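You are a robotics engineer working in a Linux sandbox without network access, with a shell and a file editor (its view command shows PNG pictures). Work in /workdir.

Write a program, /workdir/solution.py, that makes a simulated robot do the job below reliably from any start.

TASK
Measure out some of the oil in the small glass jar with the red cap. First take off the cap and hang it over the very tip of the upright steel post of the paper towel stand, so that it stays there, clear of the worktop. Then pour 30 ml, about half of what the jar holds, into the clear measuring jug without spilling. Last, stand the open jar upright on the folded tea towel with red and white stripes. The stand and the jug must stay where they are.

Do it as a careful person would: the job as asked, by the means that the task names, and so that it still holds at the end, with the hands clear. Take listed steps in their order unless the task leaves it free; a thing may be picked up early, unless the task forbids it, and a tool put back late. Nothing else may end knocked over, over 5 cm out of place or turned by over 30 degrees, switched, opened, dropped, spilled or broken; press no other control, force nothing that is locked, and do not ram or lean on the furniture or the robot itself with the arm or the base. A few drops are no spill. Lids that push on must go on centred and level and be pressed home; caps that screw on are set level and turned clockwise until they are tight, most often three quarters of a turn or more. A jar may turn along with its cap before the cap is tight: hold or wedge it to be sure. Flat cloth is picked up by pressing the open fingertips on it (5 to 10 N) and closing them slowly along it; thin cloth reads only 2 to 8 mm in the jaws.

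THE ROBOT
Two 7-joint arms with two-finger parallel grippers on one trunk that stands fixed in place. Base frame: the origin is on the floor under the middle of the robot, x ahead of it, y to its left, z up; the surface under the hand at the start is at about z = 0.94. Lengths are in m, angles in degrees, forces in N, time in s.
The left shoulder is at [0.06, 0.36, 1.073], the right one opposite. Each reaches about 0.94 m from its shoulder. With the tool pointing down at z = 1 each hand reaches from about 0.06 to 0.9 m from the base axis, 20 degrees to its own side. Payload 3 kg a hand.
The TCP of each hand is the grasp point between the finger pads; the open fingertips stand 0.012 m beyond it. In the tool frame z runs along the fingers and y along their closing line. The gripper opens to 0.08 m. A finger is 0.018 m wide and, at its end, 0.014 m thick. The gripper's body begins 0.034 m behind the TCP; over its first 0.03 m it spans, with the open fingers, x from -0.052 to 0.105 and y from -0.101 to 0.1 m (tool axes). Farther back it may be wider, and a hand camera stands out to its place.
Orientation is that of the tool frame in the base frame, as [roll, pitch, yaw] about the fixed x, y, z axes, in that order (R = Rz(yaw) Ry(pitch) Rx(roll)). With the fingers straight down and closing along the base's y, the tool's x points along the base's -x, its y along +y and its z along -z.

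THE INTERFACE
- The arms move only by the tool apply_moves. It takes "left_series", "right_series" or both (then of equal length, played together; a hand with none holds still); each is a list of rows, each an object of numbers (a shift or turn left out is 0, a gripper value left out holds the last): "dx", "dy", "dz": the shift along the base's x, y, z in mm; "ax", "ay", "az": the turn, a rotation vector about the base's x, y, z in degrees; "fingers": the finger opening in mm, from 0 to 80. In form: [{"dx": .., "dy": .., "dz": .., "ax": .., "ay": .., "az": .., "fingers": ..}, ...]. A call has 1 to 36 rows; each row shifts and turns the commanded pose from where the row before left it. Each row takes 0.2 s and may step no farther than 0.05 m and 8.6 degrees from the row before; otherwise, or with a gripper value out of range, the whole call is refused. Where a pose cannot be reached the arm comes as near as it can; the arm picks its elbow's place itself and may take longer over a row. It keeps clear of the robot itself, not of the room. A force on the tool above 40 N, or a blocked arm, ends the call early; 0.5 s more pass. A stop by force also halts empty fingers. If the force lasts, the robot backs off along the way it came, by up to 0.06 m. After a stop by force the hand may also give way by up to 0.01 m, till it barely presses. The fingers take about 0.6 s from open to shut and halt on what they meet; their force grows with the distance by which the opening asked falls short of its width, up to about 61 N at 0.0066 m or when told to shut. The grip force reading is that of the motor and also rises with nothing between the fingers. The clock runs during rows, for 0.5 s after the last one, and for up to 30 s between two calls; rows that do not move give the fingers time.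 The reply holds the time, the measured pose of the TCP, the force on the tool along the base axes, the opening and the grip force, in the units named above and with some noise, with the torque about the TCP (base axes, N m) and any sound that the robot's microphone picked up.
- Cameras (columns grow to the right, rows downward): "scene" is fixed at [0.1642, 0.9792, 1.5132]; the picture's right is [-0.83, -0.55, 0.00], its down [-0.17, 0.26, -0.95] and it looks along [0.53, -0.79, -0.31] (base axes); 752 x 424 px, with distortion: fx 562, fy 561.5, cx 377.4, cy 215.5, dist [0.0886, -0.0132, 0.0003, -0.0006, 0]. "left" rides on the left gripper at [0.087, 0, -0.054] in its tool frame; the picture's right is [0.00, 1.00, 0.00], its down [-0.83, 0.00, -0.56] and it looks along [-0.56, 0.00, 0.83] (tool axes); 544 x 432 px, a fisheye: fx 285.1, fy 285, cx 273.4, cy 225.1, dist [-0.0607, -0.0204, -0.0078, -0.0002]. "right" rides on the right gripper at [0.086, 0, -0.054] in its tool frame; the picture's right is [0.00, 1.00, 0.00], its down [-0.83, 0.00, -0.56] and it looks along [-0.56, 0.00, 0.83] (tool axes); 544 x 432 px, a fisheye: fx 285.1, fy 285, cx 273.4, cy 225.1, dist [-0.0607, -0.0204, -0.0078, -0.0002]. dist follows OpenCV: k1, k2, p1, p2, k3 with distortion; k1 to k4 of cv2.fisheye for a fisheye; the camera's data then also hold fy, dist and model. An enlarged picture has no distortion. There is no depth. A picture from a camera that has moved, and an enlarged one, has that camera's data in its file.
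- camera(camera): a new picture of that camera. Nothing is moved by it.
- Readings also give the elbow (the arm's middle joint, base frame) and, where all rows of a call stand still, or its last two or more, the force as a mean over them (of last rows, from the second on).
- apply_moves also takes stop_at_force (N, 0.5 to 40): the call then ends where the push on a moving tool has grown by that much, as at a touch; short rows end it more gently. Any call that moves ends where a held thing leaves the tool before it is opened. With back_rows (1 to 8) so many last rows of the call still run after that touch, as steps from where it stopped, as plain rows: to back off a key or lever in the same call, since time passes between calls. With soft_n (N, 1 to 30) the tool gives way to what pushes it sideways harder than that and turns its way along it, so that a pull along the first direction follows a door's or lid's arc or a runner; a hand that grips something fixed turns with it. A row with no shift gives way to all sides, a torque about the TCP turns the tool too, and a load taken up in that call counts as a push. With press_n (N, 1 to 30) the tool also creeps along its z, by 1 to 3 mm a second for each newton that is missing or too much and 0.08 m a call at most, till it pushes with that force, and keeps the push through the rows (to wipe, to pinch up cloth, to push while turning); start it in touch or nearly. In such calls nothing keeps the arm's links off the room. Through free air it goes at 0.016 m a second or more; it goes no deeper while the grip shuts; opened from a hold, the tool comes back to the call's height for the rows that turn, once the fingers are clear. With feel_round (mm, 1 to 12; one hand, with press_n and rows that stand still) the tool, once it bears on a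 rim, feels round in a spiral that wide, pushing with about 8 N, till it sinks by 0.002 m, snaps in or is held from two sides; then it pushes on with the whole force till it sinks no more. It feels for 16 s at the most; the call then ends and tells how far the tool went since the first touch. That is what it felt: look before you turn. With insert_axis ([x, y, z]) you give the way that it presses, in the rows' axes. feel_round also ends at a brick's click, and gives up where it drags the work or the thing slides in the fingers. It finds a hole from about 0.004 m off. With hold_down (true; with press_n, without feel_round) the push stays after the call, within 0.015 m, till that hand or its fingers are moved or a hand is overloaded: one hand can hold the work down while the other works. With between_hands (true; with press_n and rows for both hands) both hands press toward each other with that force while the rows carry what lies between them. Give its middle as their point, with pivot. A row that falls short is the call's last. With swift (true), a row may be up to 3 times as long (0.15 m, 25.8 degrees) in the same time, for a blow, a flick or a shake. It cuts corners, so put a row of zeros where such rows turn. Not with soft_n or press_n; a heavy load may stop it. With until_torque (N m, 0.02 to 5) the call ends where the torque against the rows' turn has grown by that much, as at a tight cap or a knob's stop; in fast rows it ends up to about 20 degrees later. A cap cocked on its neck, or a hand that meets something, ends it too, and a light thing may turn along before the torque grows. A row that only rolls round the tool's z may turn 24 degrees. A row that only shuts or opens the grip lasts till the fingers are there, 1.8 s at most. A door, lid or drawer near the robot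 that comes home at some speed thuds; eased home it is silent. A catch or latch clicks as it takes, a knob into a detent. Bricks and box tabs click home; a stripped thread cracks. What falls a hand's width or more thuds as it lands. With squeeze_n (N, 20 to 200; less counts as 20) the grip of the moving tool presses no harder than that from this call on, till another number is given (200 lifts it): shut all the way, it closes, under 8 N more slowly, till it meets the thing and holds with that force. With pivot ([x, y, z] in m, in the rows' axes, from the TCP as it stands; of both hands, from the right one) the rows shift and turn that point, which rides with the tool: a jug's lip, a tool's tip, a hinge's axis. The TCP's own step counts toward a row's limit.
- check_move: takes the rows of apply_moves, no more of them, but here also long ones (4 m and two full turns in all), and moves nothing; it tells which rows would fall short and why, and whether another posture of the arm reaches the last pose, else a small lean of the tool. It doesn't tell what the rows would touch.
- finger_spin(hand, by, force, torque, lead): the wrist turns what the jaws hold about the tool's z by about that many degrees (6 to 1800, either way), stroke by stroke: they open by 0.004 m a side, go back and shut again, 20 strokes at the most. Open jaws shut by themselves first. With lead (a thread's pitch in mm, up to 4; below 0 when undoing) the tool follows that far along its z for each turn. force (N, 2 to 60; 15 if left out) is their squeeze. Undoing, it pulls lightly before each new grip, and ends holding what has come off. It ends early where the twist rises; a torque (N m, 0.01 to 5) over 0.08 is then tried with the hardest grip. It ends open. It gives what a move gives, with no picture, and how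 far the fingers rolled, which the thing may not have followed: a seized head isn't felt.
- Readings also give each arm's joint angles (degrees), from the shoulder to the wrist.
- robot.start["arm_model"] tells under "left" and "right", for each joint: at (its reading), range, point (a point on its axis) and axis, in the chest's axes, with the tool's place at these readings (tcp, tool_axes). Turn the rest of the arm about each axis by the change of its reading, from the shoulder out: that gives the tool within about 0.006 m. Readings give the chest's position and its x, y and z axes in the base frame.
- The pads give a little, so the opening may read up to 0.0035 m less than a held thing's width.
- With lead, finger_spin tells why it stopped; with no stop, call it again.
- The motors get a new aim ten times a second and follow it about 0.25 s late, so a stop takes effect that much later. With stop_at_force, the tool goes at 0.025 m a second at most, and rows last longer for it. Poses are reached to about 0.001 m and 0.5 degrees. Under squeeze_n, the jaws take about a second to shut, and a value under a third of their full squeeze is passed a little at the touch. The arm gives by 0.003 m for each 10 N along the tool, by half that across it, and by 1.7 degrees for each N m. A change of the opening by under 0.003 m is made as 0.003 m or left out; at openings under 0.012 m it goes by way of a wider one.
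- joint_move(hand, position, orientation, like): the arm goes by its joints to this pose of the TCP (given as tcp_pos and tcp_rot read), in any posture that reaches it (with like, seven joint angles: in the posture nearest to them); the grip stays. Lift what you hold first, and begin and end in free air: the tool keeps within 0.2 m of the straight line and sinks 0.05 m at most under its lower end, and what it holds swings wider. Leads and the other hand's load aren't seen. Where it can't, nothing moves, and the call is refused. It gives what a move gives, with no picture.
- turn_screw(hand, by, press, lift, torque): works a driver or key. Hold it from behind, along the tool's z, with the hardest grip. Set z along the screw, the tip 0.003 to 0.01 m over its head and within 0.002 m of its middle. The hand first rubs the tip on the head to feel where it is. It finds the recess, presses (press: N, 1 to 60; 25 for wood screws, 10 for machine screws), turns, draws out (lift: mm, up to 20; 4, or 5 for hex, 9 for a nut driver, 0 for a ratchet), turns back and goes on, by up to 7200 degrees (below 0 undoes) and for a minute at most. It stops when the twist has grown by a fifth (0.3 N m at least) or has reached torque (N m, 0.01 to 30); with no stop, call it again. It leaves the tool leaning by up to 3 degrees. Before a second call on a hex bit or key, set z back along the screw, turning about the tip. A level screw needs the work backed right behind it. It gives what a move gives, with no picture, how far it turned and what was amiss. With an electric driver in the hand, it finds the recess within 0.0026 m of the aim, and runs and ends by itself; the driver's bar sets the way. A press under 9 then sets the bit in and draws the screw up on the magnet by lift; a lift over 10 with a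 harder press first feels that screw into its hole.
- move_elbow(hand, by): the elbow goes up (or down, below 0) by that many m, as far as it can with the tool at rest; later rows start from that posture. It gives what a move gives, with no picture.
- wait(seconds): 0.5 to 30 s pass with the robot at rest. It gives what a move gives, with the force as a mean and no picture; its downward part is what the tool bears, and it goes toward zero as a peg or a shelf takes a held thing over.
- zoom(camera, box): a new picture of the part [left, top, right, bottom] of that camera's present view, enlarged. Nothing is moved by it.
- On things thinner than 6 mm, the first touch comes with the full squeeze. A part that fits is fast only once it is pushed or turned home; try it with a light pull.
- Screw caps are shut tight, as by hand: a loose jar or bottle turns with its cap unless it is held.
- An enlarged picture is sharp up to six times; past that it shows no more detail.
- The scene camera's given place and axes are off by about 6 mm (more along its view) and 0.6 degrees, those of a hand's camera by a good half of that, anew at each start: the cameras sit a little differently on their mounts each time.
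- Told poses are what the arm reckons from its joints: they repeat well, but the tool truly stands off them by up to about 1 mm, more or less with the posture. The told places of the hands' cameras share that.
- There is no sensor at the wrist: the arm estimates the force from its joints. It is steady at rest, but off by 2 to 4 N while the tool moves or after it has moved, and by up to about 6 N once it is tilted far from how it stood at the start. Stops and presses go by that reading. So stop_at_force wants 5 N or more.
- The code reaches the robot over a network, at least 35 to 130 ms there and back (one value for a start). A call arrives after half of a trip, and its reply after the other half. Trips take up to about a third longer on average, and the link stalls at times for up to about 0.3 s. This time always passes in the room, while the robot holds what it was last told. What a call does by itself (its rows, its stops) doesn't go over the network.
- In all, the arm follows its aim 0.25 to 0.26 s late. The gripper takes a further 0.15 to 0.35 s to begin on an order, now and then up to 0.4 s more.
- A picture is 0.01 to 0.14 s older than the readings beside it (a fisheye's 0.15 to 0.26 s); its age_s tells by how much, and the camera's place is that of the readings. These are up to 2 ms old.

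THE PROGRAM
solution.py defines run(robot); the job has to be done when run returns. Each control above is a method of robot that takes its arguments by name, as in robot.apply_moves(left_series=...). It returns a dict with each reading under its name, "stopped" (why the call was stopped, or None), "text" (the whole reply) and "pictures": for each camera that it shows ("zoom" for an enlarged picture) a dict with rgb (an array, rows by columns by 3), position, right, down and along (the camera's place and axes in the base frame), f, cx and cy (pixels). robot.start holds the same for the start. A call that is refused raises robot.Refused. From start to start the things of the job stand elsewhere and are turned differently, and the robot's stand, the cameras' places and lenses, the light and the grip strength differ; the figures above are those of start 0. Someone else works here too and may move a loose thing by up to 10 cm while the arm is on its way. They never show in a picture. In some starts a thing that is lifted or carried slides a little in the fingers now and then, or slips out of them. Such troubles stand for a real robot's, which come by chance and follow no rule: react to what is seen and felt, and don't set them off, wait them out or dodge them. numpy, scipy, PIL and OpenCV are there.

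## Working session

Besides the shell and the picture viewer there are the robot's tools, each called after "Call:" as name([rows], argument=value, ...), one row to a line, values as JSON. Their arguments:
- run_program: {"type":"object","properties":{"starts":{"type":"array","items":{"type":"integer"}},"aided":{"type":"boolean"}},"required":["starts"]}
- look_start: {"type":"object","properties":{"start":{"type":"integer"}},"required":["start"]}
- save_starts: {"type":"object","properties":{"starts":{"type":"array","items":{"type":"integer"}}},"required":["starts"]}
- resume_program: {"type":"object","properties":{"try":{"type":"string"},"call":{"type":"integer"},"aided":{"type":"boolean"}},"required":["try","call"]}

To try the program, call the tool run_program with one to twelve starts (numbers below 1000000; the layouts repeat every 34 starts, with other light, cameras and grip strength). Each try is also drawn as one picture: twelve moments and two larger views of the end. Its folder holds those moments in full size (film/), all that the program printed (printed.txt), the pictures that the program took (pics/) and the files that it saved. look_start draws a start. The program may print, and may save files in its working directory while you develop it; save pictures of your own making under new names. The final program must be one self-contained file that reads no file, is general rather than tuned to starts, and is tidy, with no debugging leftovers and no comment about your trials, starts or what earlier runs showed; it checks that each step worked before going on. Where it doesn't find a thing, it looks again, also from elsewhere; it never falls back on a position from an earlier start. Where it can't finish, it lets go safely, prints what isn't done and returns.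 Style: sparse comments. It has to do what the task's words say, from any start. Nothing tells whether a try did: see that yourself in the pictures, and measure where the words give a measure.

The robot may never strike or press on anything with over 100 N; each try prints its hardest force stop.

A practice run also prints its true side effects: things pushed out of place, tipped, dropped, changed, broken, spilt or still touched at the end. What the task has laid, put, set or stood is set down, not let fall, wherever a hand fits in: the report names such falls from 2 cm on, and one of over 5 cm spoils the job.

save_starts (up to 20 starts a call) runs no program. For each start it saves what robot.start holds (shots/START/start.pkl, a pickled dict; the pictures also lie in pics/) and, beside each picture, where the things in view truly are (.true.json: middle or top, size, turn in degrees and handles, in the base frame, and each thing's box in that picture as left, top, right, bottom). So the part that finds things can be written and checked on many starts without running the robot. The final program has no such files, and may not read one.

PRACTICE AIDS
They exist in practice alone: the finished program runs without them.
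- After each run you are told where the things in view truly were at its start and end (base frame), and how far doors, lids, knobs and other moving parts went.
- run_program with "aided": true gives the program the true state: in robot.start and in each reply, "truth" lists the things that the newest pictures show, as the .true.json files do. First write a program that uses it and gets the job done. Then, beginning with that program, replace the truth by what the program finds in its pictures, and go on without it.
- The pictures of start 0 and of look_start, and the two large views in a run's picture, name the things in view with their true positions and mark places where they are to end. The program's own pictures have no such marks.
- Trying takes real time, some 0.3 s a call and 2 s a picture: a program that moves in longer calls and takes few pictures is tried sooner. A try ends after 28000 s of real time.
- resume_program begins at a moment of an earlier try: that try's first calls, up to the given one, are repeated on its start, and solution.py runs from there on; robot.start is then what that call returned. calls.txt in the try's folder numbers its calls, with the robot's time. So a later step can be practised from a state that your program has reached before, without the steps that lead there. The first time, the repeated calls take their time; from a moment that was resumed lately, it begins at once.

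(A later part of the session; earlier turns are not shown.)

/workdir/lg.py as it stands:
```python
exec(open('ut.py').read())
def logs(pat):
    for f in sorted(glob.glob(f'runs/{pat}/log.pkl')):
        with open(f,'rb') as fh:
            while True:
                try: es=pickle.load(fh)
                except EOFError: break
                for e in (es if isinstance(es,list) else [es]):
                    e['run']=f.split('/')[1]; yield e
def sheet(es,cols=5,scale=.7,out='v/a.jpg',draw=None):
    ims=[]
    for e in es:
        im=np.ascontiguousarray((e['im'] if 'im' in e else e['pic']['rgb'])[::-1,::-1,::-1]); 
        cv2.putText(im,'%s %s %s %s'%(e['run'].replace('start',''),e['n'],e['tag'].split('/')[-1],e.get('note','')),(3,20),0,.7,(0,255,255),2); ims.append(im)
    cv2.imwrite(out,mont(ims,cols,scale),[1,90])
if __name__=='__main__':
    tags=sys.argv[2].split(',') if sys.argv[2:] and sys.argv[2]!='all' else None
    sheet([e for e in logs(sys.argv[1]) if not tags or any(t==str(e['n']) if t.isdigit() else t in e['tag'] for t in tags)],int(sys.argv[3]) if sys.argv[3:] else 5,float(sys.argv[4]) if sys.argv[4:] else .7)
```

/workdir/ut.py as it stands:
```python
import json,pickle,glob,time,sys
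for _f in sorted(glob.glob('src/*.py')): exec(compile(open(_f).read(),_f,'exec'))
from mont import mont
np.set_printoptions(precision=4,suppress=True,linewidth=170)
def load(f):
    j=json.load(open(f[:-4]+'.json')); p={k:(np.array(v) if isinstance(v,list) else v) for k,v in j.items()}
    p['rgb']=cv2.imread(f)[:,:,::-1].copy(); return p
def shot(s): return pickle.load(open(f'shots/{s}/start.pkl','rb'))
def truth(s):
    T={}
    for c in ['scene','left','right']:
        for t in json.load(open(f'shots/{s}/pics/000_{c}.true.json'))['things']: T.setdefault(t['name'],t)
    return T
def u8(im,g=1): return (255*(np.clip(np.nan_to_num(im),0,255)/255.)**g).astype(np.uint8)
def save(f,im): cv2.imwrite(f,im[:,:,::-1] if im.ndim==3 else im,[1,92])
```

Call:
run_program(starts=[127,128,129,130,131,132,133,134,135,138,139,140], aided=true)

```text
start 127: the program ran to its end; ended at 350 s after 178 calls; force stops 0; side effects: spice is still touched; picture: runs/023_start127/film.png
truly, at the start (base frame, m): spice jar middle [0.493, -0.22, 0.991], turned -109.0 degrees; lid middle [0.493, -0.22, 1.037], turned -109.0 degrees; paper towel stand middle [0.703, -0.165, 1.097], turned 102.0 degrees; measuring jug middle [0.633, 0.324, 1.012], turned -74.0 degrees; folded tea towel middle [0.899, 0.317, 0.948], turned -146.0 degrees
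truly, at the end (base frame, m): spice jar middle [0.401, 0.0, 1.315], turned -166.0 degrees; lid middle [0.703, -0.166, 1.246], turned 131.0 degrees; paper towel stand middle [0.703, -0.165, 1.097], turned 102.0 degrees; measuring jug middle [0.633, 0.324, 1.012], turned -74.0 degrees; folded tea towel middle [0.899, 0.317, 0.948], turned -146.0 degrees; drinking glass middle [0.497, -0.43, 1.022], turned 180.0 degrees
dev drop jar
trouble at call 21 the jar slipped out of the fingers
KeyError 'dev stop'

start 128: the program ran to its end; ended at 298 s after 136 calls; force stops 0; side effects: spice is still touched; spice/cap was dropped, not set down; picture: runs/023_start128/film.png
truly, at the start (base frame, m): spice jar middle [0.563, -0.153, 0.991], turned 23.0 degrees; lid middle [0.563, -0.153, 1.037], turned 23.0 degrees; paper towel stand middle [0.742, -0.059, 1.097], turned 26.0 degrees; measuring jug middle [0.598, 0.171, 1.012], turned -101.0 degrees; folded tea towel middle [0.705, 0.397, 0.948], turned 179.0 degrees; drinking glass middle [0.497, -0.38, 1.022], turned 180.0 degrees
truly, at the end (base frame, m): spice jar middle [0.42, 0.392, 1.384], turned -149.0 degrees; lid middle [0.692, -0.06, 0.957], turned 154.0 degrees; paper towel stand middle [0.742, -0.059, 1.097], turned 26.0 degrees; measuring jug middle [0.598, 0.171, 1.012], turned -101.0 degrees; folded tea towel middle [0.705, 0.397, 0.948], turned 179.0 degrees; drinking glass middle [0.497, -0.38, 1.022], turned 180.0 degrees; drinking glass middle [0.497, -0.47, 1.023], turned 180.0 degrees; wine glass middle [0.497, -0.564, 1.043], turned 180.0 degrees; dish rack middle [0.58, -0.52, 1.004], turned -90.0 degrees
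truly, parts that move: dishwasher program dial turns from 0 (shut) to 240 (open) degrees: 0 at the start, 0 to 0 on the way, 0 at the end
dev drop cap
trouble at call 75 the cap slipped out of the fingers
trouble at call 94 the right hand cannot reach its work
trouble at call 113 the right hand cannot reach its work
trouble at call 132 the right hand cannot reach its work
Not done: hanging the cap on the post (the right hand cannot reach its work).
KeyError 'dev stop'

start 129: the program ran to its end; ended at 259 s after 134 calls; force stops 0; side effects: spice is still touched; picture: runs/023_start129/film.png
truly, at the start (base frame, m): spice jar middle [0.543, -0.053, 0.991], turned 169.0 degrees; lid middle [0.543, -0.053, 1.037], turned 169.0 degrees; paper towel stand middle [0.762, -0.133, 1.097], turned -125.0 degrees; measuring jug middle [0.584, 0.166, 1.012], turned -40.0 degrees; folded tea towel middle [0.923, 0.24, 0.948], turned -149.0 degrees
truly, at the end (base frame, m): spice jar middle [0.399, 0.0, 1.316], turned 167.0 degrees; lid middle [0.763, -0.132, 1.246], turned 71.0 degrees; paper towel stand middle [0.762, -0.133, 1.097], turned -125.0 degrees; measuring jug middle [0.584, 0.166, 1.012], turned -40.0 degrees; folded tea towel middle [0.923, 0.24, 0.948], turned -149.0 degrees
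dev drop jar
trouble at call 21 the jar slipped out of the fingers
KeyError 'dev stop'

start 130: the program ran to its end; ended at 411 s after 206 calls; force stops 0; side effects: spice is still touched; picture: runs/023_start130/film.png
truly, at the start (base frame, m): spice jar middle [0.383, -0.262, 0.991], turned -129.0 degrees; lid middle [0.383, -0.262, 1.037], turned -129.0 degrees; paper towel stand middle [0.689, -0.23, 1.097], turned 46.0 degrees; measuring jug middle [0.596, 0.211, 1.012], turned -10.0 degrees; folded tea towel middle [0.908, 0.277, 0.948], turned -102.0 degrees; drinking glass middle [0.497, -0.43, 1.022], turned 180.0 degrees; drinking glass middle [0.497, -0.52, 1.023], turned 180.0 degrees
truly, at the end (base frame, m): spice jar middle [0.401, 0.0, 1.317], turned -156.0 degrees; lid middle [0.687, -0.231, 1.246], turned 92.0 degrees; paper towel stand middle [0.689, -0.23, 1.097], turned 46.0 degrees; measuring jug middle [0.596, 0.211, 1.012], turned -10.0 degrees; folded tea towel middle [0.908, 0.277, 0.948], turned -102.0 degrees; drinking glass middle [0.497, -0.43, 1.022], turned 180.0 degrees; drinking glass middle [0.497, -0.52, 1.023], turned 180.0 degrees; dish rack middle [0.58, -0.57, 1.004], turned -90.0 degrees
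dev drop cap
trouble at call 83 the cap slipped out of the fingers
KeyError 'dev stop'

start 131: the program ran to its end; ended at 279 s after 126 calls; force stops 0; side effects: spice is still touched; spice/cap was dropped, not set down; picture: runs/023_start131/film.png
truly, at the start (base frame, m): spice jar middle [0.498, -0.224, 0.991], turned 100.0 degrees; lid middle [0.498, -0.224, 1.037], turned 100.0 degrees; paper towel stand middle [0.836, -0.132, 1.097], turned -11.0 degrees; measuring jug middle [0.665, 0.295, 1.012], turned 76.0 degrees; folded tea towel middle [0.956, 0.283, 0.948], turned -120.0 degrees
truly, at the end (base frame, m): spice jar middle [0.42, 0.391, 1.382], turned 173.0 degrees; lid middle [0.792, -0.102, 0.957], turned 76.0 degrees; paper towel stand middle [0.836, -0.132, 1.097], turned -11.0 degrees; measuring jug middle [0.665, 0.295, 1.012], turned 76.0 degrees; folded tea towel middle [0.956, 0.283, 0.948], turned -120.0 degrees; drinking glass middle [0.547, -0.43, 1.022], turned 180.0 degrees; drinking glass middle [0.547, -0.52, 1.023], turned 180.0 degrees; wine glass middle [0.547, -0.614, 1.043], turned 180.0 degrees
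truly, parts that move: dishwasher program dial turns from 0 (shut) to 240 (open) degrees: 0 at the start, 0 to 0 on the way, 0 at the end
dev drop cap
trouble at call 72 the cap slipped out of the fingers
trouble at call 89 the right hand cannot reach its work
trouble at call 106 the right hand cannot reach its work
trouble at call 123 the right hand cannot reach its work
Not done: hanging the cap on the post (the right hand cannot reach its work).
KeyError 'dev stop'

start 132: the program ran to its end; ended at 308 s after 160 calls; force stops 0; side effects: spice is still touched; picture: runs/023_start132/film.png
truly, at the start (base frame, m): spice jar middle [0.63, -0.121, 0.991], turned -92.0 degrees; lid middle [0.63, -0.121, 1.037], turned -92.0 degrees; paper towel stand middle [0.782, -0.264, 1.097], turned -87.0 degrees; measuring jug middle [0.583, 0.257, 1.012], turned -105.0 degrees; folded tea towel middle [0.938, 0.239, 0.948], turned -51.0 degrees
truly, at the end (base frame, m): spice jar middle [0.399, 0.002, 1.316], turned 171.0 degrees; lid middle [0.782, -0.263, 1.246], turned 109.0 degrees; paper towel stand middle [0.782, -0.264, 1.097], turned -87.0 degrees; measuring jug middle [0.583, 0.257, 1.012], turned -105.0 degrees; folded tea towel middle [0.938, 0.239, 0.948], turned -51.0 degrees; drinking glass middle [0.497, -0.43, 1.022], turned 180.0 degrees; dish rack middle [0.58, -0.57, 1.004], turned -90.0 degrees; drinking glass middle [0.497, -0.52, 1.023], turned 180.0 degrees
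dev drop jar
trouble at call 21 the jar slipped out of the fingers
KeyError 'dev stop'

start 133: the program ran to its end; ended at 336 s after 195 calls; force stops 0; side effects: spice is still touched; picture: runs/023_start133/film.png
truly, at the start (base frame, m): spice jar middle [0.651, -0.229, 0.991], turned -86.0 degrees; lid middle [0.651, -0.229, 1.037], turned -86.0 degrees; paper towel stand middle [0.825, -0.123, 1.097], turned -117.0 degrees; measuring jug middle [0.676, 0.251, 1.012], turned 58.0 degrees; folded tea towel middle [0.965, 0.257, 0.948], turned -49.0 degrees
truly, at the end (base frame, m): spice jar middle [0.4, 0.002, 1.313], turned -170.0 degrees; lid middle [0.821, -0.121, 1.236], turned 124.0 degrees; paper towel stand middle [0.825, -0.123, 1.097], turned -116.0 degrees; measuring jug middle [0.676, 0.251, 1.012], turned 58.0 degrees; folded tea towel middle [0.965, 0.257, 0.948], turned -49.0 degrees
dev drop jar
trouble at call 21 the jar slipped out of the fingers
KeyError 'dev stop'

start 134: the program ran to its end; ended at 300 s after 148 calls; force stops 0; side effects: spice is still touched; spice/cap was dropped, not set down; picture: runs/023_start134/film.png
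truly, at the start (base frame, m): spice jar middle [0.718, -0.264, 0.991], turned 135.0 degrees; lid middle [0.718, -0.264, 1.037], turned 135.0 degrees; paper towel stand middle [0.892, -0.011, 1.097], turned -69.0 degrees; measuring jug middle [0.623, -0.057, 1.012], turned -67.0 degrees; folded tea towel middle [0.737, 0.257, 0.948], turned -156.0 degrees
truly, at the end (base frame, m): spice jar middle [0.421, 0.392, 1.381], turned 170.0 degrees; lid middle [0.784, 0.007, 0.949], turned 97.0 degrees; paper towel stand middle [0.892, -0.011, 1.097], turned -69.0 degrees; measuring jug middle [0.676, -0.1, 1.012], turned -70.0 degrees; folded tea towel middle [0.737, 0.257, 0.948], turned -156.0 degrees
dev drop cap
trouble at call 73 the cap slipped out of the fingers
trouble at call 97 the fallen cap could not be gripped
trouble at call 116 the right hand cannot reach its work
trouble at call 144 the fallen cap could not be gripped
Not done: hanging the cap on the post (the fallen cap could not be gripped).
KeyError 'dev stop'

start 135: the program ran to its end; ended at 89 s after 41 calls; force stops 0; side effects: none; picture: runs/023_start135/film.png
truly, at the start (base frame, m): spice jar middle [0.685, -0.083, 0.991], turned -179.0 degrees; lid middle [0.685, -0.083, 1.037], turned -179.0 degrees; paper towel stand middle [0.821, -0.065, 1.097], turned 116.0 degrees; measuring jug middle [0.649, 0.184, 1.012], turned 111.0 degrees; folded tea towel middle [0.983, 0.325, 0.948], turned 119.0 degrees
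truly, at the end (base frame, m): spice jar middle [0.683, -0.088, 0.991], turned 153.0 degrees; lid middle [0.683, -0.088, 1.037], turned 153.0 degrees; paper towel stand middle [0.821, -0.065, 1.097], turned 116.0 degrees; measuring jug middle [0.649, 0.184, 1.012], turned 111.0 degrees; folded tea towel middle [0.983, 0.325, 0.948], turned 119.0 degrees; drinking glass middle [0.547, -0.38, 1.022], turned 180.0 degrees; drinking glass middle [0.547, -0.47, 1.023], turned 180.0 degrees; dish rack middle [0.63, -0.52, 1.004], turned -90.0 degrees
truly, parts that move: dishwasher program dial turns from 0 (shut) to 240 (open) degrees: 0 at the start, 0 to 0 on the way, 0 at the end
trouble at call 18 the right hand was stopped: the pose was not reached
trouble at call 22 the right hand was stopped: the pose was not reached
trouble at call 26 the right hand was stopped: the pose was not reached
trouble at call 30 the right hand was stopped: the pose was not reached
Not done: taking off the cap (the right hand was stopped: the pose was not reached).
Not done: hanging up the cap, pouring the oil, standing the jar on the towel.
end 41 time 88.6

start 138: the program ran to its end; ended at 415 s after 210 calls; force stops 0; side effects: spice is still touched; picture: runs/023_start138/film.png
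truly, at the start (base frame, m): spice jar middle [0.46, -0.099, 0.991], turned -14.0 degrees; lid middle [0.46, -0.099, 1.037], turned -14.0 degrees; paper towel stand middle [0.721, -0.168, 1.097], turned 82.0 degrees; measuring jug middle [0.475, 0.14, 1.012], turned 115.0 degrees; folded tea towel middle [0.847, 0.145, 0.948], turned 92.0 degrees
truly, at the end (base frame, m): spice jar middle [0.4, 0.001, 1.317], turned 165.0 degrees; lid middle [0.721, -0.169, 1.246], turned 79.0 degrees; paper towel stand middle [0.721, -0.168, 1.097], turned 82.0 degrees; measuring jug middle [0.475, 0.14, 1.012], turned 115.0 degrees; folded tea towel middle [0.847, 0.145, 0.948], turned 92.0 degrees
dev drop cap
trouble at call 76 the cap slipped out of the fingers
KeyError 'dev stop'

start 139: the program ran to its end; ended at 286 s after 153 calls; force stops 0; side effects: spice is still touched; picture: runs/023_start139/film.png
truly, at the start (base frame, m): spice jar middle [0.533, -0.196, 0.991], turned -66.0 degrees; lid middle [0.533, -0.196, 1.037], turned -66.0 degrees; paper towel stand middle [0.805, -0.069, 1.097], turned 115.0 degrees; measuring jug middle [0.646, 0.171, 1.012], turned -87.0 degrees; folded tea towel middle [0.905, 0.173, 0.948], turned -179.0 degrees
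truly, at the end (base frame, m): spice jar middle [0.399, 0.001, 1.315], turned 164.0 degrees; lid middle [0.805, -0.069, 1.246], turned 102.0 degrees; paper towel stand middle [0.805, -0.069, 1.097], turned 114.0 degrees; measuring jug middle [0.646, 0.171, 1.012], turned -87.0 degrees; folded tea towel middle [0.905, 0.173, 0.948], turned -179.0 degrees
dev drop jar
trouble at call 21 the jar slipped out of the fingers
KeyError 'dev stop'

start 140: the program ran to its end; ended at 226 s after 106 calls; force stops 0; side effects: spice/cap on the floor; spice is still touched; picture: runs/023_start140/film.png
truly, at the start (base frame, m): spice jar middle [0.517, -0.116, 0.991], turned -54.0 degrees; lid middle [0.517, -0.116, 1.037], turned -54.0 degrees; paper towel stand middle [0.672, -0.192, 1.097], turned 106.0 degrees; measuring jug middle [0.571, 0.119, 1.012], turned 29.0 degrees; folded tea towel middle [0.9, 0.122, 0.948], turned -103.0 degrees
truly, at the end (base frame, m): spice jar middle [0.42, 0.392, 1.382], turned -171.0 degrees; lid middle [2.144, 1.384, 0.019], turned 41.0 degrees; paper towel stand middle [0.672, -0.192, 1.097], turned 106.0 degrees; measuring jug middle [0.571, 0.119, 1.012], turned 29.0 degrees; folded tea towel middle [0.9, 0.122, 0.948], turned -103.0 degrees; drinking glass middle [0.397, -0.53, 1.022], turned 180.0 degrees; drinking glass middle [0.397, -0.62, 1.023], turned 180.0 degrees
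dev drop cap
trouble at call 73 the cap slipped out of the fingers
trouble at call 103 the cap was not found
Not done: hanging the cap on the post (the cap was not found).
KeyError 'dev stop'
```

```bash
cd /workdir; cut -c1-220 runs/023_start135/dev.txt | sed -n '8,60p'; echo; grep -n "" runs/023_start134/dev.txt | sed -n '/fetch_cap/,$p' | cut -c1-220 | sed -n '7,22p;48,75p'
```

```text
      find_towel (([0.9861, 0.3217, 0.954] yaw116) 0.8610000014305115) (0.7s)
      find_cap (([0.684, -0.0872, 1.035] [0.0, 0.0, 1.0]) 0.9011) (3.9s)
4 attempt/open_jar/pick_jar/park/reach/bend joint 21.9 left [0.42, 0.3901, 1.3728] F [1.1, 0.3, -1.0] w 0.08 0.08  dq 0
5 attempt/open_jar/pick_jar/grip_from_above/reach/bend joint 26.9 right [0.6843, -0.0877, 1.1158] F [-0.3, 0.1, 1.7] w 0.08 0.08  dq 0
7   PIC attempt/open_jar/pick_jar/grip_from_above/centre_cap/see_cap right {} TRUE foot [0.685, -0.083, 0.9395] 0 -179.0 cap [0.685, -0.083, 1.046] 0
      fit_cap ([0.6884, -0.0858, 1.0419] 0.9801) (4.0s)
8 attempt/open_jar/pick_jar/grip_from_above/centre_cap/slide apply 35.0 right [0.6841, -0.0877, 1.1161] F [-0.5, -2.9, 0.7] w 0.08 0.08  
10   PIC attempt/open_jar/pick_jar/grip_from_above/centre_cap/see_cap right {} TRUE foot [0.685, -0.083, 0.9395] 0 -179.0 cap [0.685, -0.083, 1.046] 0
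      fit_cap ([0.6883, -0.0805, 1.041] 0.9806) (1.8s)
11 attempt/open_jar/pick_jar/grip_from_above/approach/slide apply 39.3 right [0.6856, -0.0831, 1.0755] F [0.8, -1.3, 1.9] w 0.08 0.08  
12 attempt/open_jar/pick_jar/grip_from_above/approach/feel apply 41.9 right [0.6857, -0.0832, 1.0357] F [0.0, -2.7, 1.6] w 0.08 0.08  
14   PIC attempt/open_jar/pick_jar/grip_from_above/see_cap right {} TRUE foot [0.685, -0.083, 0.9395] 0 -179.0 cap [0.685, -0.083, 1.046] 0
      fit_cap ([0.6862, -0.0828, 1.046] 0.704) (0.1s)
15 attempt/open_jar/pick_jar/grip_from_above/shut_on/grip apply 45.0 right [0.6857, -0.0831, 1.0359] F [0.3, -2.5, 1.6] w 0.08 0.0384  
16 attempt/open_jar/pick_jar/shift/slide apply 47.1 right [0.6855, -0.0835, 1.0562] F [-0.7, -2.1, -2.6] w 0.08 0.0384  
17 attempt/open_jar/pick_jar/shift/slide apply 48.7 right [0.6857, -0.0835, 1.1165] F [-1.3, 1.3, -0.1] w 0.08 0.0384  
18 attempt/open_jar/give_to_holder/slide apply 50.6 right [0.6854, -0.0831, 1.0937] F [-0.9, -1.2, -0.1] w 0.08 0.0384  
DRAW BACK the right hand was stopped: the pose was not reached
19 attempt/draw_back/draw_back/grip apply 51.9 left [0.4204, 0.3902, 1.3727] F [0.5, -0.6, -1.5] w 0.08 0.0384  
20 attempt/draw_back/draw_back/back_off/shift/slide apply 53.3 left [0.3989, 0.403, 1.4171] F [0.7, 0.1, 0.4] w 0.08 0.0384  
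21 attempt/draw_back/draw_back/park/reach/bend joint 54.3 left [0.4196, 0.3899, 1.3728] F [-1.2, -0.6, 0.3] w 0.08 0.0384  dq 0
22 attempt/open_jar/give_to_holder/slide apply 55.2 right [0.6845, -0.084, 1.0934] F [-0.5, -0.8, 2.4] w 0.08 0.0384  
DRAW BACK the right hand was stopped: the pose was not reached
23 attempt/draw_back/draw_back/grip apply 56.6 left [0.42, 0.3902, 1.3729] F [-1.0, -0.3, 0.2] w 0.08 0.0384  
24 attempt/draw_back/draw_back/back_off/shift/slide apply 58.0 left [0.3984, 0.4021, 1.4161] F [-1.1, 0.4, -1.8] w 0.08 0.0384  
25 attempt/draw_back/draw_back/park/reach/bend joint 59.0 left [0.4205, 0.3899, 1.3731] F [-1.3, 1.8, 0.2] w 0.08 0.0384  dq 0
26 attempt/open_jar/give_to_holder/slide apply 60.1 right [0.6824, -0.0852, 1.0918] F [2.0, -1.4, 0.8] w 0.08 0.0384  
DRAW BACK the right hand was stopped: the pose was not reached
27 attempt/draw_back/draw_back/grip apply 61.5 left [0.4204, 0.3899, 1.3731] F [-1.4, 1.5, 0.1] w 0.08 0.0384  
28 attempt/draw_back/draw_back/back_off/shift/slide apply 62.8 left [0.3987, 0.4025, 1.4168] F [0.0, 0.9, -0.5] w 0.08 0.0384  
29 attempt/draw_back/draw_back/park/reach/bend joint 63.9 left [0.4206, 0.3898, 1.373] F [-0.5, 0.4, -0.1] w 0.08 0.0384  dq 0
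30 attempt/open_jar/give_to_holder/slide apply 64.8 right [0.6813, -0.0853, 1.0907] F [-0.9, -0.6, -1.1] w 0.08 0.0384  
DRAW BACK the right hand was stopped: the pose was not reached
31 attempt/draw_back/draw_back/grip apply 66.2 left [0.4204, 0.3897, 1.3731] F [-1.1, 0.6, -0.2] w 0.08 0.0384  
32 attempt/draw_back/draw_back/back_off/shift/slide apply 67.5 left [0.3983, 0.4024, 1.4162] F [-0.9, -0.8, -1.0] w 0.08 0.0384  
33 attempt/draw_back/draw_back/park/reach/bend joint 68.6 left [0.4203, 0.3897, 1.3729] F [-0.3, -0.4, -0.4] w 0.08 0.0384  dq 0
34 attempt/put_jar_back/set_down/carry_over/reach/bend joint 70.7 right [0.6905, -0.1129, 1.2328] F [-1.6, -0.5, -1.8] w 0.08 0.0384  dq 0
DEV REFUSE
35 attempt/put_jar_back/set_down/carry_over/reach/bend apply 77.3 right [0.6837, -0.0866, 1.0859] F [0.5, -3.0, 0.5] w 0.08 0.0384  
36 attempt/put_jar_back/set_down/touch_down/slide apply 78.2 right [0.6839, -0.087, 1.0658] F [0.3, -1.1, 0.7] w 0.08 0.0384  
37 attempt/put_jar_back/set_down/touch_down/feel apply 82.5 right [0.6843, -0.0873, 1.0363] F [-0.3, -1.3, 2.7] w 0.08 0.0381 stopped in row 19 (right hand): the force on the tool changed by as much as was asked; the com
38 attempt/put_jar_back/set_down/let_go/grip apply 84.1 right [0.6843, -0.0873, 1.0363] F [-0.4, -1.5, 2.5] w 0.08 0.0541  
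39 attempt/put_jar_back/set_down/let_go/feel apply 85.6 right [0.6842, -0.0875, 1.0563] F [0.2, -2.9, 0.0] w 0.08 0.0541  
40 attempt/put_jar_back/set_down/let_go/slide apply 86.8 right [0.684, -0.0876, 1.0861] F [-0.8, -1.4, -2.0] w 0.08 0.0541  
41 attempt/put_jar_back/set_down/let_go/grip apply 88.6 right [0.684, -0.0876, 1.086] F [-0.8, -1.4, -2.1] w 0.08 0.08  

101:90   PIC attempt/hang/fetch_cap/search/look_over right {'left': [0.4195, 0.3913, 1.3315]} TRUE foot [0.42, 0.392, 1.3305] 0 171.0 cap [0.784, 0.007, 0.958] 180
102:      find_cap (([0.7872, 0.0062, 0.949] [0.0, 0.0, 1.0]) 0.9886) (0.5s)
103:91 attempt/hang/fetch_cap/take_fallen/reach/bend joint 196.7 right [0.6685, -0.0689, 1.3049] F [1.1, 1.3, 0.1] w 0.0447 0.08  dq 5
104:DEV REFUSE
105:92 attempt/hang/fetch_cap/take_fallen/reach/bend apply 203.3 right [0.7736, -0.008, 1.0431] F [1.8, 0.2, 1.2] w 0.0447 0.08  
106:94   PIC attempt/hang/fetch_cap/take_fallen/see_cap right {'left': [0.4195, 0.3913, 1.3315]} TRUE foot [0.42, 0.392, 1.3305] 0 171.0 cap [0.784, 0.007, 0.958] 180
107:      fit_cap ([0.7849, 0.008, 0.958] 0.5344) (0.0s)
108:95 attempt/hang/fetch_cap/take_fallen/approach/slide apply 205.7 right [0.7802, -0.0014, 1.005] F [1.8, 0.6, 0.6] w 0.0447 0.08  
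109:96 attempt/hang/fetch_cap/take_fallen/approach/feel apply 207.4 right [0.7836, 0.0014, 0.9937] F [4.2, 1.9, 4.4] w 0.0447 0.08 stopped in row 6 (right hand): the force on the tool changed by as much as was asked; the
110:97 attempt/hang/fetch_cap/take_fallen/approach/back_off/shift/slide apply 208.8 right [0.7769, -0.0063, 1.0318] F [1.3, 1.5, -1.2] w 0.0447 0.08  
111:DRAW BACK the fallen cap could not be gripped
112:98 attempt/draw_back/draw_back/grip apply 210.2 right [0.777, -0.0061, 1.0317] F [1.3, 1.5, -1.2] w 0.0447 0.08  
113:99 attempt/draw_back/draw_back/back_off/shift/slide apply 211.6 right [0.7691, -0.0142, 1.0807] F [0.2, 1.4, -0.9] w 0.0447 0.08  
114:100 attempt/draw_back/draw_back/park/reach/bend joint 213.6 right [0.6482, -0.2357, 1.3118] F [2.4, 2.2, -0.6] w 0.0447 0.08  dq 3
115:101 attempt/draw_back/draw_back/park/reach/bend joint 215.6 right [0.4198, -0.391, 1.3732] F [2.3, 1.1, 0.8] w 0.0447 0.08  dq 0
116:102 attempt/hang/take_cap/show_jar/reach/bend joint 217.5 left [0.4002, 0.0489, 1.3072] F [1.3, 2.7, 1.3] w 0.0447 0.08  dq 0
142:126   PIC attempt/hang/take_cap/see_cap right {'left': [0.3994, 0.0002, 1.2648]} TRUE foot [0.399, 0.001, 1.2645] 0 171.0 cap [0.784, 0.007, 0.958] 180
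143:      fit_cap ([0.4002, 0.0016, 1.3708] 0.476) (0.2s)
144:DRAW BACK None
145:127 attempt/hang/fetch_cap/draw_back/draw_back/grip apply 260.9 right [0.3994, -0.0007, 1.4301] F [3.0, 1.7, -0.2] w 0.0447 0.08  
146:128 attempt/hang/fetch_cap/draw_back/draw_back/back_off/shift/slide apply 262.1 right [0.3998, -0.0006, 1.4594] F [1.8, 1.9, -0.4] w 0.0447 0.08  
147:129 attempt/hang/fetch_cap/draw_back/draw_back/park/reach/bend joint 265.0 right [0.455, -0.1577, 1.467] F [2.3, 1.0, -1.5] w 0.0445 0.08  dq 2
148:130 attempt/hang/fetch_cap/draw_back/draw_back/park/reach/bend joint 267.9 right [0.4203, -0.3903, 1.3727] F [1.7, 1.9, 0.8] w 0.0445 0.08  dq 0
149:131 attempt/hang/fetch_cap/park/reach/bend joint 270.0 left [0.4206, 0.3902, 1.3729] F [0.1, -1.0, 0.8] w 0.0445 0.08  dq 1
150:DEV REFUSE
151:132 attempt/hang/fetch_cap/search/look_over/reach/bend apply 276.7 right [0.585, -0.0964, 1.3504] F [2.0, 1.4, -0.8] w 0.0445 0.08  
152:134   PIC attempt/hang/fetch_cap/search/look_over right {'left': [0.4199, 0.3911, 1.3314]} TRUE foot [0.42, 0.392, 1.3295] 0 170.0 cap [0.784, 0.007, 0.958] 180
153:      find_cap (([0.7821, 0.0048, 0.9595] [0.6837, 0.7297, 0.0]) 0.6311) (0.5s)
154:135 attempt/hang/fetch_cap/search/look_over/reach/bend joint 279.9 right [0.6487, -0.149, 1.3569] F [2.5, 2.0, 0.1] w 0.0445 0.08  dq 3
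155:136 attempt/hang/fetch_cap/search/look_over/reach/bend joint 281.3 right [0.6943, -0.1996, 1.3505] F [1.2, 1.2, 0.2] w 0.0445 0.08  dq 3
156:138   PIC attempt/hang/fetch_cap/search/look_over right {'left': [0.42, 0.391, 1.3314]} TRUE foot [0.42, 0.392, 1.3295] 0 170.0 cap [0.784, 0.007, 0.958] 180
157:      find_cap (([0.7875, 0.0073, 0.949] [0.0, 0.0, 1.0]) 0.7755) (1.0s)
158:139 attempt/hang/fetch_cap/take_fallen/reach/bend joint 286.8 right [0.7738, -0.0066, 1.0436] F [0.5, -0.1, 1.1] w 0.0445 0.08  dq 1
159:141   PIC attempt/hang/fetch_cap/take_fallen/see_cap right {'left': [0.42, 0.391, 1.3313]} TRUE foot [0.421, 0.392, 1.3295] 0 170.0 cap [0.784, 0.007, 0.958] 180
160:      fit_cap ([0.7848, 0.0079, 0.958] 0.5606) (0.0s)
161:142 attempt/hang/fetch_cap/take_fallen/approach/slide apply 289.2 right [0.7803, 0.0002, 1.0046] F [0.6, 1.1, 1.5] w 0.0445 0.08  
162:143 attempt/hang/fetch_cap/take_fallen/approach/feel apply 291.0 right [0.7822, 0.0029, 0.9969] F [2.0, 1.7, 2.5] w 0.0445 0.08 stopped in row 6 (right hand): the force on the tool changed by as much as was asked; th
163:144 attempt/hang/fetch_cap/take_fallen/approach/back_off/shift/slide apply 292.2 right [0.7759, -0.005, 1.0351] F [1.1, 0.7, 0.6] w 0.0445 0.08  
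164:DRAW BACK the fallen cap could not be gripped
165:145 attempt/draw_back/draw_back/grip apply 293.6 right [0.7759, -0.0051, 1.0352] F [1.1, 0.7, 0.9] w 0.0445 0.08  
166:146 attempt/draw_back/draw_back/back_off/shift/slide apply 295.0 right [0.7681, -0.0138, 1.084] F [2.1, 1.4, 0.0] w 0.0445 0.08  
167:147 attempt/draw_back/draw_back/park/reach/bend joint 297.7 right [0.6474, -0.2328, 1.3156] F [1.2, 0.4, -1.4] w 0.0445 0.08  dq 2
168:148 attempt/draw_back/draw_back/park/reach/bend joint 299.7 right [0.4209, -0.3894, 1.3733] F [1.9, 2.3, -0.4] w 0.0445 0.08  dq 0
```

```bash
cd /workdir; python3 - <<'P'
exec(open('lg.py').read().split("if __name__")[0])
es=[e for e in logs("023_*") if 'take_fallen' in e['tag'] or (e['run'][-3:] in ('128','131') and 'fetch_cap' in e['tag'] and e['n']<100)]
sheet(es,5,.65)
P
grep -h -A1 "take_fallen/see_cap" runs/023_*/dev.txt | cut -c1-250
```

```text
41   PIC attempt/open_jar/pick_jar/pick_lying_jar/take_fallen/see_cap right {} TRUE foot [0.481, -0.235, 0.9115] 90 -31.0 cap [0.458, -0.274, 0.972] 90
      fit_cap ([0.4537, -0.2814, 0.963] 0.6204) (0.1s)
--
105   PIC attempt/hang/fetch_cap/take_fallen/see_cap right {'left': [0.4194, 0.3914, 1.3307]} TRUE foot [0.421, 0.392, 1.3295] 0 -156.0 cap [0.484, -0.118, 0.958] 180
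      fit_cap ([0.4824, -0.1182, 0.958] 0.8967) (0.0s)
--
38   PIC attempt/open_jar/pick_jar/pick_lying_jar/take_fallen/see_cap right {} TRUE foot [0.61, -0.102, 0.9115] 90 172.0 cap [0.616, -0.057, 0.972] 90
      fit_cap ([0.6181, -0.0488, 0.963] 0.5905) (0.0s)
--
58   PIC attempt/open_jar/pick_jar/pick_lying_jar/take_fallen/see_cap right {} TRUE foot [0.616, -0.062, 0.9115] 90 -70.0 cap [0.659, -0.046, 0.972] 90
      fit_cap ([0.6681, -0.0435, 0.963] 0.7055) (0.0s)
--
94   PIC attempt/hang/fetch_cap/take_fallen/see_cap right {'left': [0.4195, 0.3913, 1.3315]} TRUE foot [0.42, 0.392, 1.3305] 0 171.0 cap [0.784, 0.007, 0.958] 180
      fit_cap ([0.7849, 0.008, 0.958] 0.5344) (0.0s)
--
141   PIC attempt/hang/fetch_cap/take_fallen/see_cap right {'left': [0.42, 0.391, 1.3313]} TRUE foot [0.421, 0.392, 1.3295] 0 170.0 cap [0.784, 0.007, 0.958] 180
      fit_cap ([0.7848, 0.0079, 0.958] 0.5606) (0.0s)
--
98   PIC attempt/hang/fetch_cap/take_fallen/see_cap right {'left': [0.4203, 0.3899, 1.3286]} TRUE foot [0.421, 0.391, 1.3285] 0 165.0 cap [0.399, -0.007, 0.958] 180
      fit_cap ([0.3986, -0.0077, 0.958] 0.9229) (0.0s)
--
38   PIC attempt/open_jar/pick_jar/pick_lying_jar/take_fallen/see_cap right {} TRUE foot [0.534, -0.174, 0.9115] 90 -138.0 cap [0.503, -0.14, 0.972] 90
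      fit_cap ([0.497, -0.1321, 0.963] 0.6438) (0.0s)
```

View /workdir/v/a.jpg

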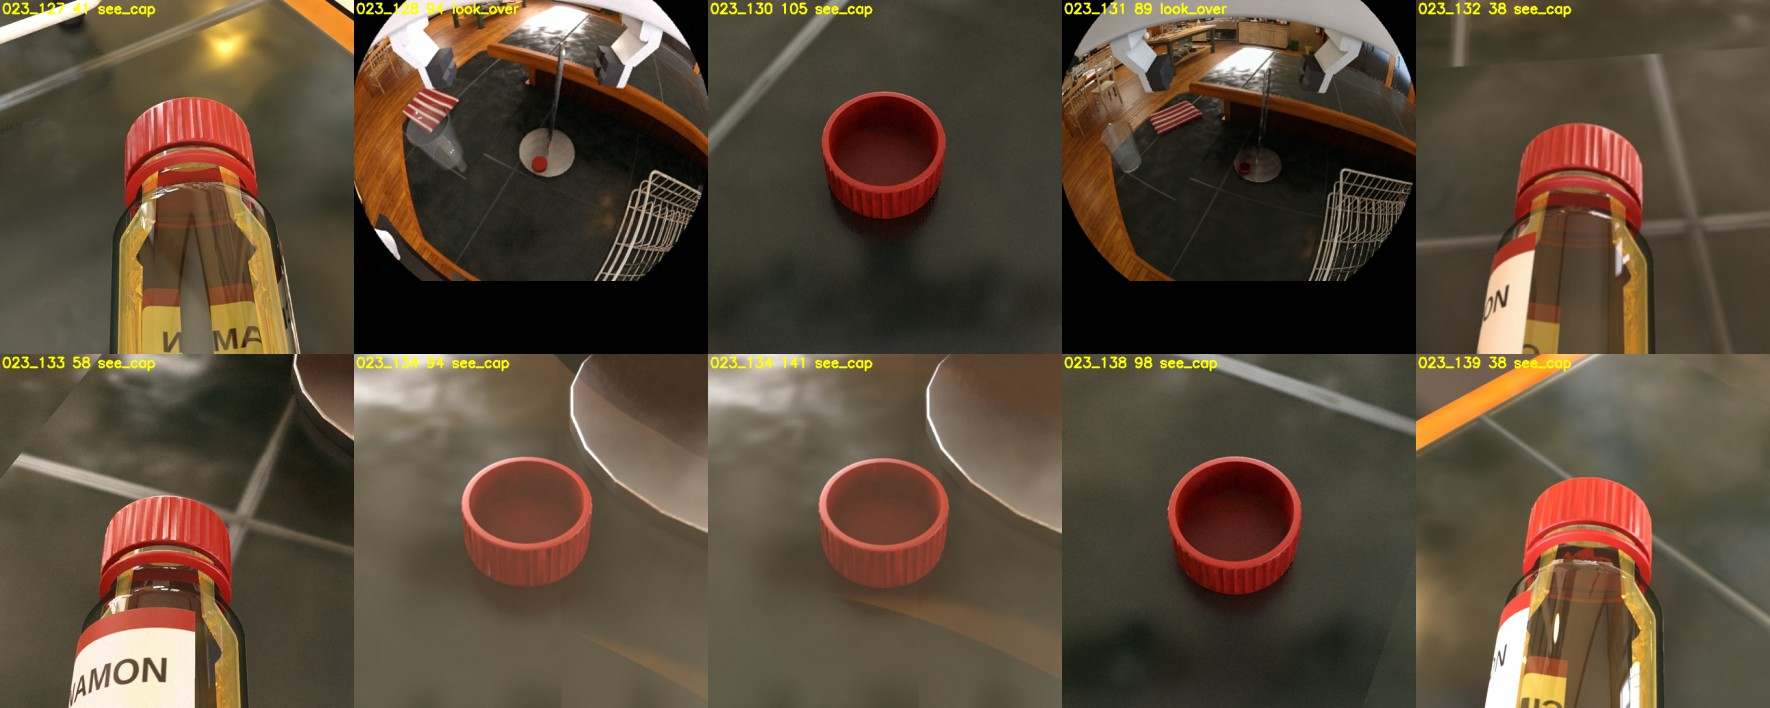

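```bash
cd /workdir && ls && wc -l src/* && cat src/j_run.py && cat mk.sh
```

```text
__pycache__
fake.py
fake2.py
ff.sh
isl.pkl
lay.py
lg.py
mk.sh
mm.py
mont.py
old
pics
runs
shots
solution.py
src
start0
t10.py
t11.py
t12.py
t13.py
t14.py
t15.py
t16.py
t17.py
t18.py
t19.py
t2.py
t20.py
t4.py
t5.py
t6.py
t7.py
t8.py
t9.py
tv.py
ut.py
v
   71 src/a_geom.py
   97 src/b_arm.py
   49 src/c_cam.py
  148 src/d_plan.py
  144 src/e_rig.py
  338 src/f_find.py
  152 src/g_eyes.py
  153 src/h_hands.py
  514 src/i_job.py
  150 src/j_run.py
 1816 total
import pickle, sys, time, traceback
_LOG = []
_TXT = []
DROP = "mix"
STOP = "pour"
REFUSE = 9


def _say(*a):
    _TXT.append(" ".join(str(x) for x in a))
    with open("dev.txt", "a") as f:
        f.write(_TXT[-1] + "\n")


def _fmt(x):
    if isinstance(x, (tuple, list)):
        return "(" + " ".join(_fmt(y) for y in x) + ")"
    x = np.asarray(x)
    return "yaw%.0f" % azimuth_of(x[:, 0]) if x.shape == (3, 3) and abs(x[2, 2] - 1) < 1e-6 else str(np.round(x, 4).tolist())


def _wrap(name):
    inner = globals()[name]

    def outer(*a, **k):
        t0 = time.time()
        r = inner(*a, **k)
        _say("     ", name, _fmt(r), "(%.1fs)" % (time.time() - t0))
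        return r
    globals()[name] = outer


class DevJob(Job):
    def __init__(self, robot):
        self.T, self.n, self.dropped = {}, 0, False
        super().__init__(robot)
        self.note(robot.start)

    def note(self, r):
        for t in r.get("truth") or []:
            self.T[t["name"]] = t

    def stack(self):
        f, names = sys._getframe(2), []
        while f and f.f_code.co_name != "run":
            if f.f_code.co_name not in ("call", "play", "travel", "look"):
                names.append(f.f_code.co_name)
            f = f.f_back
        return "/".join(names[::-1])

    def draw_back(self):
        _say("DRAW BACK", sys._getframe(1).f_locals.get("reason"))
        if sys._getframe(1).f_locals.get("reason"):
            print("trouble at call", self.n, sys._getframe(1).f_locals.get("reason"))
        super().draw_back()

    def drop(self, hand):
        self.dropped = True
        self.robot.apply_moves(**{hand + "_series": [{"fingers": 60}, {}, {}, {}, {}, {}]})
        self.robot.apply_moves(**{hand + "_series": [{"fingers": 0}, {}, {}, {}]}, squeeze_n=200)
        self.n += 2
        _say("DEV DROP")
        print("dev drop", DROP)
        self.call("wait", seconds=2)

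    def give_to_holder(self):
        if DROP == "jar" and not self.dropped:
            p, R = self.told[self.capper]
            a = self.robot.start["left_tcp_pos"][0] * 1e4 * 37
            self.slide(self.capper, (p - 0.04 * UP, turn(heading(self.facing(self.capper, p) + 90 + a % 120 - 60), 38 if a % 2 < 1 else -38) @ R))
            self.drop(self.capper)
        super().give_to_holder()

    def see_post(self, hand, poses):
        if DROP == "cap" and not self.dropped:
            self.drop(hand)
        return super().see_post(hand, poses)

    def call(self, name, **k):
        if name == "joint_move" and REFUSE:
            self.jm = getattr(self, "jm", 0) + 1
            if self.jm % REFUSE == 0:
                _say("DEV REFUSE")
                raise Refused("dev")
        try:
            r = super().call(name, **k)
        except Trouble as e:
            self.n += 1
            _say(self.n, self.stack(), name, "RAISED", e, self.reading["time_s"], self.reading["left_tcp_pos"], self.reading["right_tcp_pos"])
            raise
        self.note(r)
        self.n += 1
        if name not in ("wait", "camera", "zoom"):
            h = k.get("hand") or ("left" if "left_series" in k else "right")
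            l, x = self.reading, ""
            if name == "joint_move":
                x = "dq %.0f" % np.abs(np.array(k["like"]) - l[h + "_joint angles"]).max()
            if name == "finger_spin":
                x = r["text"][-110:].replace("\n", "|")
            for line in r["text"].split("\n"):
                if "sound" in line.lower() or "heard" in line.lower():
                    x += " " + line
            _say(self.n, self.stack(), name[:5], l["time_s"], h, l[h + "_tcp_pos"], "F", l[h + "_contact_force"], "w",
                 l["left_grip_width"], l["right_grip_width"], r["stopped"] or "", x)
        return r

    def look(self, hand, at=None, size=0.0):
        p = super().look(hand, at, size)
        _LOG.append(dict(tag=self.stack(), hand=hand, n=self.n, pic=p, T=dict(self.T), guess=at, held={h: tuple(v) for h, v in self.held.items()},
                         pose={h: self.pose(h) for h in OTHER}, island=self.island,
                         know={k: v for k, v in vars(self).items() if k in ("cap", "tip", "jug", "towel", "towel_axes", "loop", "jar_axis")}))
        with open("log.pkl", "ab") as f:
            pickle.dump(_LOG[-1], f)
        T = self.T
        _say(self.n, "  PIC", self.stack(), hand, {h: (self.base(h)).round(4).tolist() for h in self.held},
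             *(["TRUE foot", (np.array(T["spice jar"]["centre"]) - .0515 * UP).round(4).tolist(), T["spice jar"]["tilt"], T["spice jar"]["yaw"],
                "cap", (np.array(T["lid"]["centre"]) + .009 * UP).round(4).tolist(), T["lid"]["tilt"]] if "lid" in T and "spice jar" in T else []))
        return p

    def pour(self):
        if STOP == "pour":
            raise KeyError("dev stop")
        super().pour()

    def tip_jar(self, tilt):
        _say("TILT %.2f" % tilt)
        print("tilt %.2f" % tilt)
        super().tip_jar(tilt)

    def measure_oil(self, expected):
        level = super().measure_oil(expected)
        _say("LEVEL %.2f" % (level * 1000))
        print("level %.2f" % (level * 1000))
        return level


def run(robot):
    global DROP
    if DROP == "mix":
        DROP = ("jar", "cap")[round(robot.start["right_tcp_pos"][2] * 1e4) % 5 < 2]
    for name in "find_island find_cap find_lie find_stand find_jug find_handle find_towel fit_cap fit_ring fit_label fit_level fit_post fit_legs fit_held_cap".split():
        _wrap(name)
    job = DevJob(robot)
    try:
        job.run()
        print("end", job.n, "time", job.reading["time_s"])
    except KeyError as e:
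        print("KeyError", e)
    except Exception:
        print(traceback.format_exc()[-1200:])
cd /workdir; python3 - <<'P'
import glob
open('solution.py','w').write("\n\n".join(open(f).read().strip("\n")+"\n" for f in sorted(glob.glob('src/*.py'))))
P
python3 -m py_compile solution.py; wc -l solution.py
```

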